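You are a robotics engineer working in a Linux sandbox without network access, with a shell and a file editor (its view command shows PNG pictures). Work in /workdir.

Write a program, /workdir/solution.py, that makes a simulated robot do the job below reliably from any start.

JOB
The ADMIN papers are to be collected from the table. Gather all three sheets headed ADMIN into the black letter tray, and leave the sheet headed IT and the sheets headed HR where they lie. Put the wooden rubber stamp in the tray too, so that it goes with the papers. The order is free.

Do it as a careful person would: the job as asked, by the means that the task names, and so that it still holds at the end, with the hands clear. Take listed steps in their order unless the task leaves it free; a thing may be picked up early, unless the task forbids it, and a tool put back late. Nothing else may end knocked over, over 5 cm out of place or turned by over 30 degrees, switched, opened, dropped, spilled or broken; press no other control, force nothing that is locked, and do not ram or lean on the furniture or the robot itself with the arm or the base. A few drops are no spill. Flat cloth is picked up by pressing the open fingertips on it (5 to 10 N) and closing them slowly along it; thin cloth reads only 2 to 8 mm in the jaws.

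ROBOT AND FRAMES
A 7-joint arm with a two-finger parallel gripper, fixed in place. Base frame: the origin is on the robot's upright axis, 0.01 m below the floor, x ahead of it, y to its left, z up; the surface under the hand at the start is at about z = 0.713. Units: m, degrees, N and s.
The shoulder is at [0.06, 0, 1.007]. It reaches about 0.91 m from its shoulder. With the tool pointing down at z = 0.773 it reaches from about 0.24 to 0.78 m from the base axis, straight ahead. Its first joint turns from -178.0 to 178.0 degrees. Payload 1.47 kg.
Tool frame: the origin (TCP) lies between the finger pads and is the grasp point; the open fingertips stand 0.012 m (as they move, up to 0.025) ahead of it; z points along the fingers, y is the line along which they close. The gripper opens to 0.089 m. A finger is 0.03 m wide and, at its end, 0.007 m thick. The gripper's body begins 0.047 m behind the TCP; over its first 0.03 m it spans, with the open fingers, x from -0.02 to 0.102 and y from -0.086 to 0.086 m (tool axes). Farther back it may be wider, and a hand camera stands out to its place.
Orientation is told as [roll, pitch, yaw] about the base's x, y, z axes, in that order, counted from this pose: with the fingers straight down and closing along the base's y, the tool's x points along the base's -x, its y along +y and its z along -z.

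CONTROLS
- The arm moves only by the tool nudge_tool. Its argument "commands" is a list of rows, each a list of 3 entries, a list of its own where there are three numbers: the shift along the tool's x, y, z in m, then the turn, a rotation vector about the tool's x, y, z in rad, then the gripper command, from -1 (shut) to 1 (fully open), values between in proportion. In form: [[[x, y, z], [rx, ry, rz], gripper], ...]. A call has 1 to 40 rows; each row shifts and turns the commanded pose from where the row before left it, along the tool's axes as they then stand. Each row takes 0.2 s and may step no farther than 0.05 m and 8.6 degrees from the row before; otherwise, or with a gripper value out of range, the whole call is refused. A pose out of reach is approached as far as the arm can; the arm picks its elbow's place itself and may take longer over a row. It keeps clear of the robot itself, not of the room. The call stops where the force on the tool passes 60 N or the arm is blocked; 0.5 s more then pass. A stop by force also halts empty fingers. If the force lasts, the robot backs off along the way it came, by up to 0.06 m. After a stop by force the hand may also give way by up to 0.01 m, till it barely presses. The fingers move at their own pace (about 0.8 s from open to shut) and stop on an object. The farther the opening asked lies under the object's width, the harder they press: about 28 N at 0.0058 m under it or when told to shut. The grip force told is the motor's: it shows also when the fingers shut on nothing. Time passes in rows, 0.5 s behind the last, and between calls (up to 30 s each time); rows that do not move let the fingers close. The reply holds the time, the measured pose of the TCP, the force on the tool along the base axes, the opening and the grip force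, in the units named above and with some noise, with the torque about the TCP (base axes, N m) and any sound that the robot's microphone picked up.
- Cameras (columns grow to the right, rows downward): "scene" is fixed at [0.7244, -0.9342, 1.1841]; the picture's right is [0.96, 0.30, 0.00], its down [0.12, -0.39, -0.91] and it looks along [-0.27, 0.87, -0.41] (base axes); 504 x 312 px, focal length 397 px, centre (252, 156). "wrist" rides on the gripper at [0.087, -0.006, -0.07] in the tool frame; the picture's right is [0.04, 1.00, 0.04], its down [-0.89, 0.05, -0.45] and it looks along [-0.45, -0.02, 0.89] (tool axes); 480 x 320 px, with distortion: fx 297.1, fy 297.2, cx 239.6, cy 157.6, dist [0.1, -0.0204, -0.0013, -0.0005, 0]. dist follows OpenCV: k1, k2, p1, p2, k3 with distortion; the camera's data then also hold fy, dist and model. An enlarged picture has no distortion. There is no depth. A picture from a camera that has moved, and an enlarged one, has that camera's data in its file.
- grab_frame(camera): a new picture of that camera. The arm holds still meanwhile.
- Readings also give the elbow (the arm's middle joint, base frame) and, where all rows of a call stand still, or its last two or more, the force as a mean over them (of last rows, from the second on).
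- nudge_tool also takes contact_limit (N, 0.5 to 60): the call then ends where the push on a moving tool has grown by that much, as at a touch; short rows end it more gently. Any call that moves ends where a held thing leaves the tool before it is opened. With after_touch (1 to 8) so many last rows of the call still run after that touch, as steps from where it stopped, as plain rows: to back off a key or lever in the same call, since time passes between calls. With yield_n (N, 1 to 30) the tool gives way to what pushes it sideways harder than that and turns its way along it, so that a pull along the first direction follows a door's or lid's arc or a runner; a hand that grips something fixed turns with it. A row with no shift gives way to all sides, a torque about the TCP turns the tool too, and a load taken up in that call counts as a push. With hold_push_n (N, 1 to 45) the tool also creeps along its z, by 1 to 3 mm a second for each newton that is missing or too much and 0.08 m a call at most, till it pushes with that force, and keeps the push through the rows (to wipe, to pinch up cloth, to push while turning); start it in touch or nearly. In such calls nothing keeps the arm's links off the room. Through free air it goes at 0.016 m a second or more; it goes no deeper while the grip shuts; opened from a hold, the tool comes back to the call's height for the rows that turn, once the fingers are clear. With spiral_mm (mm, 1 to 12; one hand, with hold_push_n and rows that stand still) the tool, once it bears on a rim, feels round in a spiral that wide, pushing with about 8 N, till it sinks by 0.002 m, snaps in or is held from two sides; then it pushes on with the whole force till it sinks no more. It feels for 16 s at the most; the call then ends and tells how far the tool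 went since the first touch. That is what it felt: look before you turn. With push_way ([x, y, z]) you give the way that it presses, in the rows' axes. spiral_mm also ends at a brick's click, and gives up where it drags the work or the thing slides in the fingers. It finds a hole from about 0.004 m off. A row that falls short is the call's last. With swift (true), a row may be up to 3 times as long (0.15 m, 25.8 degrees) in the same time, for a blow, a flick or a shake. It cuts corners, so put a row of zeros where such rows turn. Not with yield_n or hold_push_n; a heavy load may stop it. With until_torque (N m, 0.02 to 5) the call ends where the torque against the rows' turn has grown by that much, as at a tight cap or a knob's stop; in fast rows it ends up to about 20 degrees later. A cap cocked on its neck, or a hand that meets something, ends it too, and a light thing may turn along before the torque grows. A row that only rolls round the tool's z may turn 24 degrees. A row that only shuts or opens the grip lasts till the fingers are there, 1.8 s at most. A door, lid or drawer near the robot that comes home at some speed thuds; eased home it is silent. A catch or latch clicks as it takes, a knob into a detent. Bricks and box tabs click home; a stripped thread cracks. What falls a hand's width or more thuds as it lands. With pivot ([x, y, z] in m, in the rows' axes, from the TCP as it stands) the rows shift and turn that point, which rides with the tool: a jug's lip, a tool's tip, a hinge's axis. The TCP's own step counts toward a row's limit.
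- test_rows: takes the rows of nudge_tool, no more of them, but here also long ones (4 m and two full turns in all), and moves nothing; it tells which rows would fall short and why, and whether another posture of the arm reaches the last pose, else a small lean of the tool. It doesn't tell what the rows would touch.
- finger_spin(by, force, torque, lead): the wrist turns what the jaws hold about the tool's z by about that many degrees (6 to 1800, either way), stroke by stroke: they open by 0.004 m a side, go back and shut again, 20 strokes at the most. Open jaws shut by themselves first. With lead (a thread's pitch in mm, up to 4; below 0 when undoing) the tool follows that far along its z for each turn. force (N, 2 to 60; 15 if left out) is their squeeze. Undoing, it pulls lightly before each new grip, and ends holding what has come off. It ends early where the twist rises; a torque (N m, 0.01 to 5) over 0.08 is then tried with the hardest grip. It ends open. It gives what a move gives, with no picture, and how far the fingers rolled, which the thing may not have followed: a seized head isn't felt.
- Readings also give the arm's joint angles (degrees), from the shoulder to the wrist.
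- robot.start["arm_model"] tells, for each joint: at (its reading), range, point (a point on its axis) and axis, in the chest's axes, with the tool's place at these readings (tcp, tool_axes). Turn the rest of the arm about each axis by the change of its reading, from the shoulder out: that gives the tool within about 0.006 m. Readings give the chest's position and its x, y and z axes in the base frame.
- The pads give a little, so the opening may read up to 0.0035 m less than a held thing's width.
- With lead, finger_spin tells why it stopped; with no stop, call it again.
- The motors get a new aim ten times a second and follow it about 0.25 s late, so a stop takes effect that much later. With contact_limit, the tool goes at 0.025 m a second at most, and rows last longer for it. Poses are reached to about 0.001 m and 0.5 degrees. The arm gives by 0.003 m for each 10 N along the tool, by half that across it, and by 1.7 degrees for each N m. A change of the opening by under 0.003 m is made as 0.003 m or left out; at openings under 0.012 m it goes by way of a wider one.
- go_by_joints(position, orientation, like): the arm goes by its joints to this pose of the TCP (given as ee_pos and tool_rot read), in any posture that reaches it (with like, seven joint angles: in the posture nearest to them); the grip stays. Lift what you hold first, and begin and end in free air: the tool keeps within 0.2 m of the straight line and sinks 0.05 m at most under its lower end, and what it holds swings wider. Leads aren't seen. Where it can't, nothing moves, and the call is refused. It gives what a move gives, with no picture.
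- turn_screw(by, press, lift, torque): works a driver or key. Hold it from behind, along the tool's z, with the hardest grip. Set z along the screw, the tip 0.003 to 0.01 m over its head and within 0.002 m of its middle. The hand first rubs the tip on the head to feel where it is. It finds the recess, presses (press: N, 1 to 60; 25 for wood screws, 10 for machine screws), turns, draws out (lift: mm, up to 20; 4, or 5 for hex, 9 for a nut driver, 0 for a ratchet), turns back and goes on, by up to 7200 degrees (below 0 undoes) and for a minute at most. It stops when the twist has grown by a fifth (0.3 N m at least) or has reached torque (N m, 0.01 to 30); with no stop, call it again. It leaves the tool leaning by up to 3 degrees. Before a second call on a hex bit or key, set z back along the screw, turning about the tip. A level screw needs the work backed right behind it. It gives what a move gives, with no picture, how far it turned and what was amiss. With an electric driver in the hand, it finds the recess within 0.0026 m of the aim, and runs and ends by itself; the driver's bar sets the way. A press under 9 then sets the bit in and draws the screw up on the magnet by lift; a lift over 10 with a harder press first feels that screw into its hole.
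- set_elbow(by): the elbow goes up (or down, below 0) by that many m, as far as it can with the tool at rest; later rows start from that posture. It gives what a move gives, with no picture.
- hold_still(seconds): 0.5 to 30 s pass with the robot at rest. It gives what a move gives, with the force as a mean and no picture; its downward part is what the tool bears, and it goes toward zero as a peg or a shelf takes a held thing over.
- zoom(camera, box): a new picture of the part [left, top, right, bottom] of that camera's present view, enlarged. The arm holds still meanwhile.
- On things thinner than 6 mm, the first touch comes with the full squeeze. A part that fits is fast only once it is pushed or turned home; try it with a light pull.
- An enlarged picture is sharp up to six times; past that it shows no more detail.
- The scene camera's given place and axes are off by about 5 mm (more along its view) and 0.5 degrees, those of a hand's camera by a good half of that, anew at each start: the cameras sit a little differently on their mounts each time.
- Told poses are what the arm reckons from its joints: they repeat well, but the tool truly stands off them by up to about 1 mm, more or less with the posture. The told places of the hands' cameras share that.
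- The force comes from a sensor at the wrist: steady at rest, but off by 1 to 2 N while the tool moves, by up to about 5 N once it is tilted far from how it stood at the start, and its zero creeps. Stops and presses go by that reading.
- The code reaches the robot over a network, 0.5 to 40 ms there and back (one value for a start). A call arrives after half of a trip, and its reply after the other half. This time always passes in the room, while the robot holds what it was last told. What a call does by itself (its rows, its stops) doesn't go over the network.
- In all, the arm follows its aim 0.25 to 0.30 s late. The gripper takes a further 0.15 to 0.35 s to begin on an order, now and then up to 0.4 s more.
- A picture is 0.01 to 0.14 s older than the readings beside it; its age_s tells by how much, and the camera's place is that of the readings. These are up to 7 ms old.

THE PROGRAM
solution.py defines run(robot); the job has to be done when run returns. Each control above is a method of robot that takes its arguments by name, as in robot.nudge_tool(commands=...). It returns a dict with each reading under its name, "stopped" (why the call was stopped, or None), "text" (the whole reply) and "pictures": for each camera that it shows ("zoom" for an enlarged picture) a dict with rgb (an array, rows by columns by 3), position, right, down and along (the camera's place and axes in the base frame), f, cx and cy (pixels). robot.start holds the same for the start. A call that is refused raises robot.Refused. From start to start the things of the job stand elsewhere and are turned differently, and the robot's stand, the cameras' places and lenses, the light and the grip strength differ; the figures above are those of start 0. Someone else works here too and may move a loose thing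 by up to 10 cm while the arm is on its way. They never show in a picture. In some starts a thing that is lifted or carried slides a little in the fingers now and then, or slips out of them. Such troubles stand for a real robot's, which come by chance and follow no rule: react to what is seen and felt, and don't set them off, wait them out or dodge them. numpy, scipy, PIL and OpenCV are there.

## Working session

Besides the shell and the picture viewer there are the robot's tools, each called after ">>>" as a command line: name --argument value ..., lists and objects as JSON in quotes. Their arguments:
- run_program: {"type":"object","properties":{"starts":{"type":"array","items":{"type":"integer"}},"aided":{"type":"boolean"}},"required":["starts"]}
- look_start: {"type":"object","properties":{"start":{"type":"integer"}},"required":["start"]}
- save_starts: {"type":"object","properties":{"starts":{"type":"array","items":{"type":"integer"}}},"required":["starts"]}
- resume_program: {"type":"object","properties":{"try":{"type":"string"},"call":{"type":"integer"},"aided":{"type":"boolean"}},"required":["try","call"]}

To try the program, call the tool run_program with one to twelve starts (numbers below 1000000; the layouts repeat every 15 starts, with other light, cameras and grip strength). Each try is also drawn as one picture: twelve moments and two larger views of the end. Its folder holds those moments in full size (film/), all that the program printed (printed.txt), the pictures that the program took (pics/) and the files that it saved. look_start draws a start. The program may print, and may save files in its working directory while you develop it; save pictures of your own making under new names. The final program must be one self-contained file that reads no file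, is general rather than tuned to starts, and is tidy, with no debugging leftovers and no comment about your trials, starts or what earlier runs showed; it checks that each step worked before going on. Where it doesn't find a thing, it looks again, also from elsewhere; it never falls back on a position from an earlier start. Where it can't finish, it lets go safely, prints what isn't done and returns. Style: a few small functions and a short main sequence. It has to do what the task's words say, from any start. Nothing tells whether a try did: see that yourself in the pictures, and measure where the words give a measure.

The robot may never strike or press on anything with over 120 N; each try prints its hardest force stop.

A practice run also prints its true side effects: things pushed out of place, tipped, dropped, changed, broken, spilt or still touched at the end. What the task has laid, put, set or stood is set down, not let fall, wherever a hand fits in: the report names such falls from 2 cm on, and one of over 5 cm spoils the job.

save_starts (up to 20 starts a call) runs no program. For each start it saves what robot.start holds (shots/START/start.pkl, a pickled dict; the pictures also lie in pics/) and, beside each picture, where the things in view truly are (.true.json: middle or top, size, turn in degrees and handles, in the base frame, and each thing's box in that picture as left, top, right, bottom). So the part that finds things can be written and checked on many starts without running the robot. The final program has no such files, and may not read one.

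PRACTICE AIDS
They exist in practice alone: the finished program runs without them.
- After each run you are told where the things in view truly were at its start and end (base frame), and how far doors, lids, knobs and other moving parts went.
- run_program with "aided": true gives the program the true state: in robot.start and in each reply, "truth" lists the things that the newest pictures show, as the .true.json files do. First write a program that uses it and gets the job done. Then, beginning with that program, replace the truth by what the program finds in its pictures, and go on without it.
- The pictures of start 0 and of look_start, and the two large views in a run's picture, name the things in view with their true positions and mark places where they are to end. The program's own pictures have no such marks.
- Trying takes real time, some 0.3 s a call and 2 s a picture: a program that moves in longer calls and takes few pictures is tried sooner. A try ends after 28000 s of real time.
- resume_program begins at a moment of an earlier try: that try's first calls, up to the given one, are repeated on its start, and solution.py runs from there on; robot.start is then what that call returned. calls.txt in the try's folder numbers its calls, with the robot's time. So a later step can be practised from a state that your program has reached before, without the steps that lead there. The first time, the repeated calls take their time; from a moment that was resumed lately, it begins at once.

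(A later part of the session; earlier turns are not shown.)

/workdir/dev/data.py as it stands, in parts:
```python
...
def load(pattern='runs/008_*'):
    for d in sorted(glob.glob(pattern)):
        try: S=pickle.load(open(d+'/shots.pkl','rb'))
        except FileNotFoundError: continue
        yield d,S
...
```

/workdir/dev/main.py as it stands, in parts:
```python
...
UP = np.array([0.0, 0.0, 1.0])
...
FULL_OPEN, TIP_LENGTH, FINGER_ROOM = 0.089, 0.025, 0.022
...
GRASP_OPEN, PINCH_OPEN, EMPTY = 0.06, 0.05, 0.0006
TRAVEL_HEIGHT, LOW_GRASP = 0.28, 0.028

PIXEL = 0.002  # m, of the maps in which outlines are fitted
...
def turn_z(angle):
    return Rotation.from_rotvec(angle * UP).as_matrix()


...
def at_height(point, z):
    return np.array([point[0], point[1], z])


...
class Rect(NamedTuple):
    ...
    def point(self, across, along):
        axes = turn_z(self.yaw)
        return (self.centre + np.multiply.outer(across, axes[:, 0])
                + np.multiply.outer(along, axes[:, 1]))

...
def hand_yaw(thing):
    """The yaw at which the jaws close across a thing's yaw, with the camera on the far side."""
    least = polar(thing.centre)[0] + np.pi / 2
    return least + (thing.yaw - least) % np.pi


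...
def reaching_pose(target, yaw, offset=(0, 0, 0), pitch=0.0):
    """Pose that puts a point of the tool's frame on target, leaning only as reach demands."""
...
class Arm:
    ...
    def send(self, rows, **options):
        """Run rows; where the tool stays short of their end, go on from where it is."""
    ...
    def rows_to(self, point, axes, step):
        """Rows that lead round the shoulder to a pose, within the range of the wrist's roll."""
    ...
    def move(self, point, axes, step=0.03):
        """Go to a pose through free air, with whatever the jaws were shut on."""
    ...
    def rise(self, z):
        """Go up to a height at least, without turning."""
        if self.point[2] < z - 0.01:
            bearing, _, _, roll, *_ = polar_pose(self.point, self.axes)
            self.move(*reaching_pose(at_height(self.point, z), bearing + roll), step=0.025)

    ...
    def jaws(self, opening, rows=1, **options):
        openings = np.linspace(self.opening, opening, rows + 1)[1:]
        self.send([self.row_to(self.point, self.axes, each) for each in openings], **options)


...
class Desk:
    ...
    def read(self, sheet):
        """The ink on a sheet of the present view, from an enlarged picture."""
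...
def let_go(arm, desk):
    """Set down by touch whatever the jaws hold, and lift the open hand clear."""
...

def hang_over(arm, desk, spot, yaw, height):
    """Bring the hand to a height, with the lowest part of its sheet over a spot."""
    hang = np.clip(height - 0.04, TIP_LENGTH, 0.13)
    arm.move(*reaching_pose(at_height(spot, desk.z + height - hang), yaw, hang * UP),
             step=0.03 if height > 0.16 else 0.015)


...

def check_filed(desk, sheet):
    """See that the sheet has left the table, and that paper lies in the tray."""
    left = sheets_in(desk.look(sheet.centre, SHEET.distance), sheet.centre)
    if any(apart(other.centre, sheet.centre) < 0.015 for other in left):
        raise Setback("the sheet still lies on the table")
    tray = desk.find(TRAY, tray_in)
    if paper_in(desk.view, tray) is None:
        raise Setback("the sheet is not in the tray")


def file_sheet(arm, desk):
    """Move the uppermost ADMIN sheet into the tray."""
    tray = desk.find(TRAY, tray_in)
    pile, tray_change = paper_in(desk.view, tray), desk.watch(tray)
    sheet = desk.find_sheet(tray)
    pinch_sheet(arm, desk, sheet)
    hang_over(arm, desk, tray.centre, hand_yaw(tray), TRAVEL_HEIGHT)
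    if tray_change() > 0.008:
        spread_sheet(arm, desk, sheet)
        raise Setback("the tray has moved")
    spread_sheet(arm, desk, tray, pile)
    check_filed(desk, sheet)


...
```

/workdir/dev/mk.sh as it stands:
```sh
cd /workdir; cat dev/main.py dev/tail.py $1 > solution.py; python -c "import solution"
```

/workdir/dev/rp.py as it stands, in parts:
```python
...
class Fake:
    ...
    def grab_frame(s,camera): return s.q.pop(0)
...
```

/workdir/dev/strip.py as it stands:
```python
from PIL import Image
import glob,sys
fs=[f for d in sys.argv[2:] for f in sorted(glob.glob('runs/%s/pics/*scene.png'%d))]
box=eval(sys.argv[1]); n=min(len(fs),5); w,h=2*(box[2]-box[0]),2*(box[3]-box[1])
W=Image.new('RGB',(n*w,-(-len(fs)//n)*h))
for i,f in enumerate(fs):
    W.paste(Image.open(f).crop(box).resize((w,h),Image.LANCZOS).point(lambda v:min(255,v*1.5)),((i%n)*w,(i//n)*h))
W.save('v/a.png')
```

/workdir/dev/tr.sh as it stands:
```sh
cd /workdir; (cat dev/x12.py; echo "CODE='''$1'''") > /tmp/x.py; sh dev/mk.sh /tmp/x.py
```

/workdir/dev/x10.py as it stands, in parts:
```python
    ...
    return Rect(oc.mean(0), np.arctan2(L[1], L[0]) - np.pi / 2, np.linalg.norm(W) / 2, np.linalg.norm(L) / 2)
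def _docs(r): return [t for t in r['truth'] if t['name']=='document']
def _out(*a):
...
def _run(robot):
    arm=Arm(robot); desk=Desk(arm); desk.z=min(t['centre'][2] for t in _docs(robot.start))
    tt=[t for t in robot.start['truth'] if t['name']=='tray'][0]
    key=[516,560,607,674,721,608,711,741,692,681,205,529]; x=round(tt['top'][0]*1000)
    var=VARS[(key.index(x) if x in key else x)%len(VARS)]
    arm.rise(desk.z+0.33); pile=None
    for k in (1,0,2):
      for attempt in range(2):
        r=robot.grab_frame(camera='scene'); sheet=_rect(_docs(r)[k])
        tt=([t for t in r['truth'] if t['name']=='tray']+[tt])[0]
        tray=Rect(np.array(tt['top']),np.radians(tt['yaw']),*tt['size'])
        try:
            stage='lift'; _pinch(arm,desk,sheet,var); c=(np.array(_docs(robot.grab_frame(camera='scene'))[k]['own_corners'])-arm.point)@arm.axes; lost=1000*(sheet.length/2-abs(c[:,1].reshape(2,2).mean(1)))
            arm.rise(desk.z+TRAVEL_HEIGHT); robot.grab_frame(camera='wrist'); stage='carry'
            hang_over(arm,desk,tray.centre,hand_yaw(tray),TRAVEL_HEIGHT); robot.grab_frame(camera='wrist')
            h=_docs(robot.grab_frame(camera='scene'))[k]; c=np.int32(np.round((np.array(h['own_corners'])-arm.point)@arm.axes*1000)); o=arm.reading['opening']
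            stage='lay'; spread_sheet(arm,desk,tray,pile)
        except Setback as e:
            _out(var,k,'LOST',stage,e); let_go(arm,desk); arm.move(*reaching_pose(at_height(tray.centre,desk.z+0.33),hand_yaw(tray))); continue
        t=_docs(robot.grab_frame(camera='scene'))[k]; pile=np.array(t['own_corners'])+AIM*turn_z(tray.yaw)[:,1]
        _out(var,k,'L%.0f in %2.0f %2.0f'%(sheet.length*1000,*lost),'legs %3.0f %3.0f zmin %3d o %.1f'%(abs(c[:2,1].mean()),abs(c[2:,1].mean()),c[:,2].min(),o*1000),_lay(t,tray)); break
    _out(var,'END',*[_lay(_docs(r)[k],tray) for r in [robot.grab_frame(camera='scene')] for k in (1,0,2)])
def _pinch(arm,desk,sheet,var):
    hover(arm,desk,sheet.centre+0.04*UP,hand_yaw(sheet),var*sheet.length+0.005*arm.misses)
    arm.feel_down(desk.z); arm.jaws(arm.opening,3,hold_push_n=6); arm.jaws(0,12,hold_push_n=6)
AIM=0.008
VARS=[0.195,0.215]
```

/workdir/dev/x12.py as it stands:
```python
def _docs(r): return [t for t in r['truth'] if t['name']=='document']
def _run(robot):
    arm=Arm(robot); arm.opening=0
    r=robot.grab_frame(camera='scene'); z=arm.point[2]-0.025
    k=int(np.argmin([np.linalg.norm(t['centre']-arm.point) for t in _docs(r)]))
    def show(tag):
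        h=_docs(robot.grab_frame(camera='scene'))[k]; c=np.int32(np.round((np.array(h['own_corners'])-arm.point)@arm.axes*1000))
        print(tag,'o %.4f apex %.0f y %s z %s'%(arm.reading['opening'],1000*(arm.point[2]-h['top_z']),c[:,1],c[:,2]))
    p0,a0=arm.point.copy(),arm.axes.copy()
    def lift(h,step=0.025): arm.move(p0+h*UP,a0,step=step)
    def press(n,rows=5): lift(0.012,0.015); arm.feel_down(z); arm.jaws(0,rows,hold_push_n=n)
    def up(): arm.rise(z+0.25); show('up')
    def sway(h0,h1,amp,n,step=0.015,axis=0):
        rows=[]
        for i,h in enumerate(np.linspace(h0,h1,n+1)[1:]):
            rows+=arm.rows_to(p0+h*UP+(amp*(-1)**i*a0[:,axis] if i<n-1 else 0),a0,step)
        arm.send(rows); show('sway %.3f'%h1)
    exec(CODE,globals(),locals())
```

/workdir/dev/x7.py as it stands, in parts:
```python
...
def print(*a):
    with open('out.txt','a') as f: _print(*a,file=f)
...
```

>>> resume_program --try "022_start9008" --call 64 --aided true

```text
start 9008: the program ran to its end; ended at 126 s after 15 calls; force stops 0; side effects: none; picture: runs/044_start9008/film.png
truly, at the start (base frame, m): document middle [0.463, 0.016, 0.73], its own corners [[0.433, -0.158, 0.73], [0.617, -0.07, 0.731], [0.492, 0.19, 0.732], [0.308, 0.102, 0.731]], 100% lying open; tray top [0.692, -0.299, 0.734], turned -173.0 degrees; document middle [0.549, 0.042, 0.731], its own corners [[0.52, -0.133, 0.732], [0.703, -0.044, 0.731], [0.578, 0.216, 0.731], [0.395, 0.127, 0.731]], 100% lying open; document middle [0.634, 0.067, 0.73], its own corners [[0.593, -0.104, 0.73], [0.782, -0.028, 0.736], [0.674, 0.239, 0.733], [0.485, 0.163, 0.73]], 100% lying open; rubber stamp middle [0.408, -0.289, 0.768], turned -131.0 degrees
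truly, at the end (base frame, m): document middle [0.466, 0.014, 0.74], its own corners [[0.429, -0.151, 0.735], [0.606, -0.07, 0.754], [0.508, 0.176, 0.743], [0.32, 0.103, 0.731]], 97% lying open; tray top [0.692, -0.299, 0.734], turned -173.0 degrees; document middle [0.692, -0.304, 0.737], its own corners [[0.601, -0.449, 0.736], [0.804, -0.432, 0.734], [0.783, -0.159, 0.734], [0.58, -0.176, 0.734]], 98% lying open; document middle [0.633, 0.065, 0.731], its own corners [[0.593, -0.107, 0.73], [0.781, -0.03, 0.736], [0.673, 0.236, 0.733], [0.485, 0.16, 0.73]], 100% lying open; rubber stamp middle [0.408, -0.289, 0.768], turned -131.0 degrees
up o 0.0014 apex 7 y [ 14  33 -40 -36] z [150 148 145 146]
sway 0.090 o 0.0014 apex 6 y [ 93  39 -94 -87] z [115 115 103 115]
mid o 0.0014 apex 6 y [ 121   73 -102 -104] z [66 76 67 74]
opened o 0.0295 apex 35 y [ 137  139 -126 -139] z [72 51 62 74]
down o 0.0295 apex 6 y [ 138  139 -127 -141] z [26 12 18 33]
up o 0.0695 apex 212 y [ 137  138 -126 -139] z [245 226 237 249]
```

>>> resume_program --try "022_start9010" --call 94 --aided true

```text
start 9010: the program ran to its end; ended at 189 s after 15 calls; force stops 0; side effects: none; picture: runs/045_start9010/film.png
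truly, at the start (base frame, m): document middle [0.367, -0.297, 0.813], its own corners [[0.208, -0.411, 0.813], [0.422, -0.485, 0.813], [0.526, -0.183, 0.815], [0.312, -0.109, 0.813]], 100% lying open; tray top [0.205, -0.737, 0.817], turned 131.0 degrees; document middle [0.456, -0.344, 0.814], its own corners [[0.297, -0.459, 0.814], [0.511, -0.531, 0.813], [0.614, -0.229, 0.813], [0.4, -0.156, 0.813]], 100% lying open; document middle [0.542, -0.389, 0.813], its own corners [[0.377, -0.493, 0.813], [0.585, -0.58, 0.819], [0.708, -0.286, 0.816], [0.5, -0.198, 0.813]], 100% lying open; rubber stamp middle [0.08, -0.508, 0.854], turned 69.0 degrees
truly, at the end (base frame, m): document middle [0.198, -0.739, 0.827], its own corners [[0.009, -0.753, 0.817], [0.158, -0.924, 0.82], [0.387, -0.721, 0.828], [0.235, -0.555, 0.819]], 99% lying open; tray top [0.205, -0.737, 0.817], turned 131.0 degrees; document middle [0.208, -0.727, 0.819], its own corners [[0.016, -0.738, 0.817], [0.16, -0.913, 0.817], [0.399, -0.715, 0.817], [0.254, -0.543, 0.817]], 100% lying open; document middle [0.552, -0.38, 0.832], its own corners [[0.377, -0.426, 0.813], [0.566, -0.55, 0.813], [0.719, -0.371, 0.815], [0.572, -0.2, 0.813]], 89% lying open; rubber stamp middle [0.08, -0.508, 0.854], turned 69.0 degrees; document middle [0.844, -0.548, 0.813], its own corners [[0.649, -0.542, 0.814], [0.773, -0.731, 0.815], [1.04, -0.554, 0.813], [0.915, -0.366, 0.819]], 100% lying open
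up o 0.0020 apex 6 y [ 12  38 -28 -35] z [165 163 164 161]
sway 0.090 o 0.0020 apex 3 y [  10   36  -64 -109] z [115 116 116 114]
mid o 0.0020 apex 3 y [  54    3  -81 -132] z [75 76 74 75]
opened o 0.0296 apex -13 y [  54    2  -60 -123] z [75 76 74 75]
down o 0.0300 apex -16 y [  62    9  -44 -124] z [42 43 31 42]
up o 0.0704 apex 183 y [  98  140  -85 -186] z [247 247 245 247]
```

```bash
cd /workdir && sh dev/tr.sh "up(); lift(0.15); sway(0.15,0.12,0.012,10); sway(0.12,0.09,0.012,10); lift(0.05,0.01); show(\"mid\"); arm.jaws(0.03,3); show(\"opened\"); lift(0.012,0.008); show(\"down\"); arm.jaws(0.07,4); up()"
```

```text
(no output)
```

>>> resume_program --try "022_start9010" --call 94 --aided true

```text
start 9010: the program ran to its end; ended at 194 s after 17 calls; force stops 0; side effects: none; picture: runs/046_start9010/film.png
truly, at the start (base frame, m): document middle [0.367, -0.297, 0.813], its own corners [[0.208, -0.411, 0.813], [0.422, -0.485, 0.813], [0.526, -0.183, 0.815], [0.312, -0.109, 0.813]], 100% lying open; tray top [0.205, -0.737, 0.817], turned 131.0 degrees; document middle [0.456, -0.344, 0.814], its own corners [[0.297, -0.459, 0.814], [0.511, -0.531, 0.813], [0.614, -0.229, 0.813], [0.4, -0.156, 0.813]], 100% lying open; document middle [0.542, -0.389, 0.813], its own corners [[0.377, -0.493, 0.813], [0.585, -0.58, 0.819], [0.708, -0.286, 0.816], [0.5, -0.198, 0.813]], 100% lying open; rubber stamp middle [0.08, -0.508, 0.854], turned 69.0 degrees
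truly, at the end (base frame, m): document middle [0.198, -0.739, 0.827], its own corners [[0.009, -0.753, 0.817], [0.158, -0.924, 0.82], [0.387, -0.721, 0.828], [0.235, -0.555, 0.819]], 99% lying open; tray top [0.205, -0.737, 0.817], turned 131.0 degrees; document middle [0.208, -0.727, 0.819], its own corners [[0.016, -0.738, 0.817], [0.16, -0.913, 0.817], [0.399, -0.715, 0.817], [0.254, -0.543, 0.817]], 100% lying open; document middle [0.543, -0.386, 0.816], its own corners [[0.379, -0.484, 0.813], [0.587, -0.571, 0.819], [0.705, -0.287, 0.816], [0.496, -0.202, 0.813]], 100% lying open; rubber stamp middle [0.08, -0.508, 0.854], turned 69.0 degrees; document middle [0.844, -0.548, 0.813], its own corners [[0.649, -0.542, 0.814], [0.773, -0.731, 0.815], [1.04, -0.554, 0.813], [0.915, -0.366, 0.819]], 100% lying open
up o 0.0020 apex 6 y [ 12  36 -28 -31] z [164 162 164 161]
sway 0.120 o 0.0020 apex 6 y [ 50  80 -55 -83] z [145 144 146 143]
sway 0.090 o 0.0020 apex 6 y [  72  103  -76 -115] z [115 116 116 112]
mid o 0.0020 apex 6 y [  81  133  -98 -132] z [75 71 73 75]
opened o 0.0296 apex 51 y [ 150  151 -157 -155] z [75 70 73 75]
down o 0.0296 apex 13 y [ 150  151 -157 -155] z [37 32 35 37]
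up o 0.0700 apex 226 y [ 150  151 -157 -155] z [250 244 247 250]
```

>>> resume_program --try "031_start9001" --call 6 --aided true

```text
start 9001: the program ran to its end; ended at 37 s after 17 calls; force stops 0; side effects: none; picture: runs/047_start9001/film.png
truly, at the start (base frame, m): document middle [0.447, -0.022, 0.772], its own corners [[0.401, -0.203, 0.772], [0.602, -0.125, 0.772], [0.492, 0.159, 0.775], [0.291, 0.081, 0.773]], 100% lying open; tray top [0.56, -0.484, 0.776], turned -173.0 degrees; document middle [0.54, -0.002, 0.773], its own corners [[0.495, -0.183, 0.773], [0.696, -0.105, 0.772], [0.585, 0.179, 0.773], [0.384, 0.101, 0.773]], 100% lying open; document middle [0.631, 0.018, 0.772], its own corners [[0.574, -0.16, 0.772], [0.78, -0.094, 0.778], [0.688, 0.196, 0.775], [0.483, 0.131, 0.772]], 100% lying open; rubber stamp middle [0.352, -0.31, 0.812], turned 94.0 degrees
truly, at the end (base frame, m): document middle [0.448, -0.021, 0.772], its own corners [[0.4, -0.201, 0.772], [0.602, -0.126, 0.776], [0.495, 0.159, 0.778], [0.294, 0.084, 0.773]], 100% lying open; tray top [0.56, -0.484, 0.776], turned -173.0 degrees; document middle [0.538, -0.002, 0.787], its own corners [[0.487, -0.157, 0.774], [0.679, -0.058, 0.772], [0.631, 0.115, 0.773], [0.416, 0.106, 0.773]], 80% lying open; document middle [0.631, 0.018, 0.772], its own corners [[0.573, -0.16, 0.772], [0.779, -0.096, 0.778], [0.689, 0.195, 0.775], [0.483, 0.131, 0.772]], 100% lying open; rubber stamp middle [0.352, -0.31, 0.812], turned 94.0 degrees
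up o 0.0014 apex 6 y [ 23  27 -48 -45] z [156 158 152 150]
sway 0.120 o 0.0014 apex 5 y [ 33  48 -44 -65] z [145 146 145 144]
sway 0.090 o 0.0014 apex 6 y [  76   90  -66 -105] z [115 116 115 115]
mid o 0.0014 apex 6 y [  97  114  -82 -123] z [73 76 75 75]
opened o 0.0295 apex -8 y [ 111  104  -79 -138] z [73 76 75 74]
down o 0.0295 apex -37 y [ 123  103  -79 -144] z [35 38 37 36]
up o 0.0695 apex 166 y [ 124  101  -77 -147] z [248 250 249 249]
```

```bash
cd /workdir && python dev/strip.py 220,80,390,290 047_start9001
```

```text
(no output)
```

View /workdir/v/a.png

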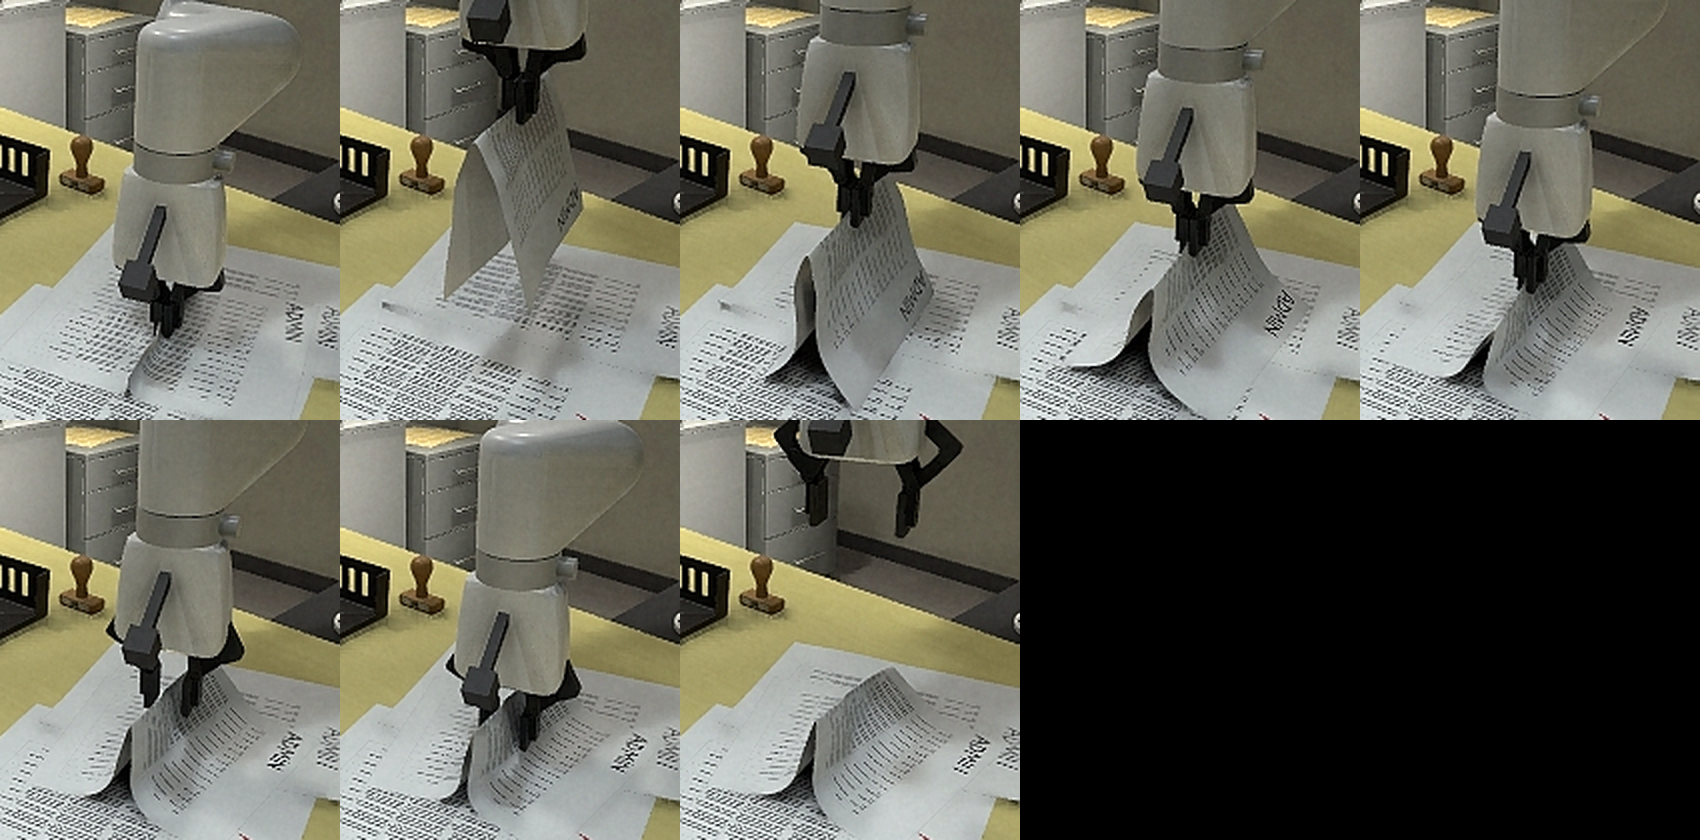

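```bash
cd /workdir && python - <<'EOF'
import json,glob,numpy as np
for f in sorted(glob.glob('shots/*/pics/*scene.true.json'))[:200:5]:
    T=json.load(open(f)); T=T if isinstance(T,list) else T.get('things',T)
    t=[x for x in T if x['name']=='tray']; d=[x for x in T if x['name']=='document']
    if t and d:
        oc=np.array(d[0]['own_corners']); print(t[0]['size'], round(np.linalg.norm(oc[1]-oc[0]),3), round(np.linalg.norm(oc[3]-oc[0]),3),end=' | ')
EOF
echo; cat runs/030_start*/out.txt | grep -v END | cut -c1-90; ls runs | grep -E '^0(2[3-9]|30)' | tr '\n' ' '
```

```text
[0.232, 0.319] 0.197 0.278 | [0.245, 0.337] 0.202 0.285 | [0.235, 0.324] 0.221 0.314 | [0.239, 0.329] 0.217 0.307 | [0.21, 0.289] 0.196 0.274 | [0.232, 0.319] 0.197 0.278 | [0.241, 0.331] 0.197 0.279 | [0.274, 0.377] 0.224 0.317 | [0.216, 0.297] 0.203 0.286 | [0.251, 0.346] 0.22 0.312 | [0.235, 0.324] 0.204 0.288 | [0.274, 0.377] 0.224 0.317 | [0.241, 0.332] 0.195 0.276 | [0.235, 0.324] 0.204 0.288 | [0.241, 0.331] 0.197 0.279 | 
0.034 1 legs  76 116 zmin  22 o 1.7 ( +4  +5  -1° top31  98%)
0.034 0 legs  20  40 zmin 143 o 2.0 ( +0  +4  -0° top33 100%)
0.034 2 legs  20  37 zmin 141 o 1.7 (+18  +6  +2° top65  87%)
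0.042 1 legs  53  42 zmin 146 o 1.4 ( +1  +5  -2° top22 100%)
0.042 0 legs  72  66 zmin 125 o 1.4 ( -3  +6  -1° top25 100%)
0.042 2 legs  16  46 zmin 150 o 1.4 ( +7 -82 +20° top45  53%)
0.066 1 legs 128 134 zmin   7 o 1.6 ( +1  +6  -1° top28 100%)
0.066 0 legs 130 133 zmin -52 o 1.6 ( -6  +9  -1° top39  99%)
0.066 2 legs  46  54 zmin 144 o 1.6 ( +0  +9  -2° top44  97%)
0.034 1 legs  56  51 zmin 126 o 1.7 ( -1  +5  -2° top22 100%)
0.034 0 legs  34  68 zmin 117 o 1.7 ( +3  +7  -1° top36  97%)
0.034 2 legs  46  52 zmin 133 o 1.7 ( -0  +7  -2° top34  97%)
0.042 1 legs  86  53 zmin 118 o 1.6 ( -2  +6  -2° top28  98%)
0.042 0 legs 124 113 zmin -56 o 1.6 ( -2  +5  -1° top53  97%)
0.042 2 legs  94  92 zmin 111 o 1.6 ( -1  +7  -0° top54  95%)
0.066 1 legs  73  58 zmin 104 o 2.0 ( +4  +6  -1° top76  88%)
0.066 0 legs 104  98 zmin -15 o 2.0 (+13  -2  -8° top79  79%)
0.066 2 legs 124  86 zmin  76 o 4.4 ( -6 +24  +1° top37  98%)
0.066 1 legs 107 121 zmin  28 o 1.4 ( -3  +5  -1° top21 100%)
0.066 0 legs  85 110 zmin  65 o 1.4 ( +1  +4  -2° top22  98%)
0.066 2 legs  90 120 zmin  45 o 1.4 ( +9  +1  -5° top45  97%)
0.034 1 legs  19  50 zmin 149 o 1.7 ( -9 -14 -12° top79  66%)
0.034 0 legs  44  32 zmin 150 o 1.7 (+11  +9  -5° top81  81%)
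0.034 2 legs  19  42 zmin 153 o 1.7 ( +2 +82  +5° top133  47%)
0.042 1 legs  19  50 zmin 159 o 1.6 (-10  -2  -8° top56  90%)
0.042 0 legs 125 104 zmin -82 o 1.6 ( -3 -15  +5° top80  96%)
0.042 2 legs  22  36 zmin 159 o 1.6 ( +7  -1  -5° top56  97%)
023_start9010 024_start7015 024_start9000 024_start9008 024_start9010 025_start9010 026_start9008 027_start9010 028_start9010 029_start9008 030_start9000 030_start9001 030_start9002 030_start9003 030_start9004 030_start9005 030_start9008 030_start9009 030_start9010 
```

```bash
cd /workdir && python - <<'EOF'
s=open('dev/main.py').read()
a=s.index("def hang_over("); b=s.index("def check_filed(")
s=s[:a]+'''def hanging_pose(desk, place, height, across=0.0, along=0.0):
    """The hand at a height, with the lowest part of its sheet over a point of a place."""
    hang = np.clip(height - 0.06, TIP_LENGTH, 0.13)
    return reaching_pose(at_height(place.point(across, along), desk.z + height - hang),
                         hand_yaw(place), hang * UP)


def spread_sheet(arm, desk, place, pile=None):
    """Lay the hanging sheet down; on a pile, astride the pile's fold and just clear of it.

    The hand sways along the fold as it sinks, so that the sheet's ends slide and do not stick.
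    It also drifts a little along the place: in the tray, away from the lip.
    """
    fold, low = 0.0, LOW0
    if pile is not None:
        fold, low = (pile.mean(0) - place.centre) @ turn_z(place.yaw)[:, 1], LOW1
    for height in TRAVEL_HEIGHT, LANDING_HEIGHT:
        arm.move(*hanging_pose(desk, place, height, along=fold))
    path = np.linspace([LANDING_HEIGHT, 0, fold], [low, 0, max(fold, 0.005)], STROKES)
    path[1:-3, 1] = np.resize([SWAY, -SWAY], STROKES - 4)
    arm.send([row for stage in path
              for row in arm.rows_to(*hanging_pose(desk, place, *stage), step=0.015)])
    arm.jaws(GRASP_OPEN + 0.01, 6)
    let_go(arm, desk)


'''+s[b:]
s=s.replace("    hang_over(arm, desk, tray.centre, hand_yaw(tray), TRAVEL_HEIGHT)\n","    arm.move(*hanging_pose(desk, tray, TRAVEL_HEIGHT))\n")
s=s.replace("TRAVEL_HEIGHT, LOW_GRASP = 0.28, 0.028\n","TRAVEL_HEIGHT, LANDING_HEIGHT, LOW_GRASP = 0.28, 0.18, 0.028\nSWAY, STROKES, LOW0, LOW1 = 0.011, 36, 0.036, 0.054\n")
open('dev/main.py','w').write(s)
h=open('dev/x10.py').read()
h=h.replace("hang_over(arm,desk,tray.centre,hand_yaw(tray),TRAVEL_HEIGHT); robot.grab_frame(camera='wrist')","arm.move(*hanging_pose(desk,tray,TRAVEL_HEIGHT))")
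h=h.replace(" robot.grab_frame(camera='wrist'); stage='carry'"," stage='carry'")
h=h.replace("    arm.rise(desk.z+0.33); pile=None","    global LOW0,LOW1; LOW0,LOW1=var[1:]\n    arm.rise(desk.z+0.33); pile=None")
h=h.replace("var*sheet.length","var[0]*sheet.length").replace("AIM=0.008","AIM=0").replace("VARS=[0.195,0.215]","VARS=[(0.135,0.06,0.07)]")
h=h.replace("def _docs(r): return [t for t in r['truth'] if t['name']=='document']","def _docs(r): return [t for t in r['truth'] if t['name']=='document']")
open('dev/x13.py','w').write(h)
EOF
sh dev/mk.sh dev/x13.py
```

```text
(no output)
```

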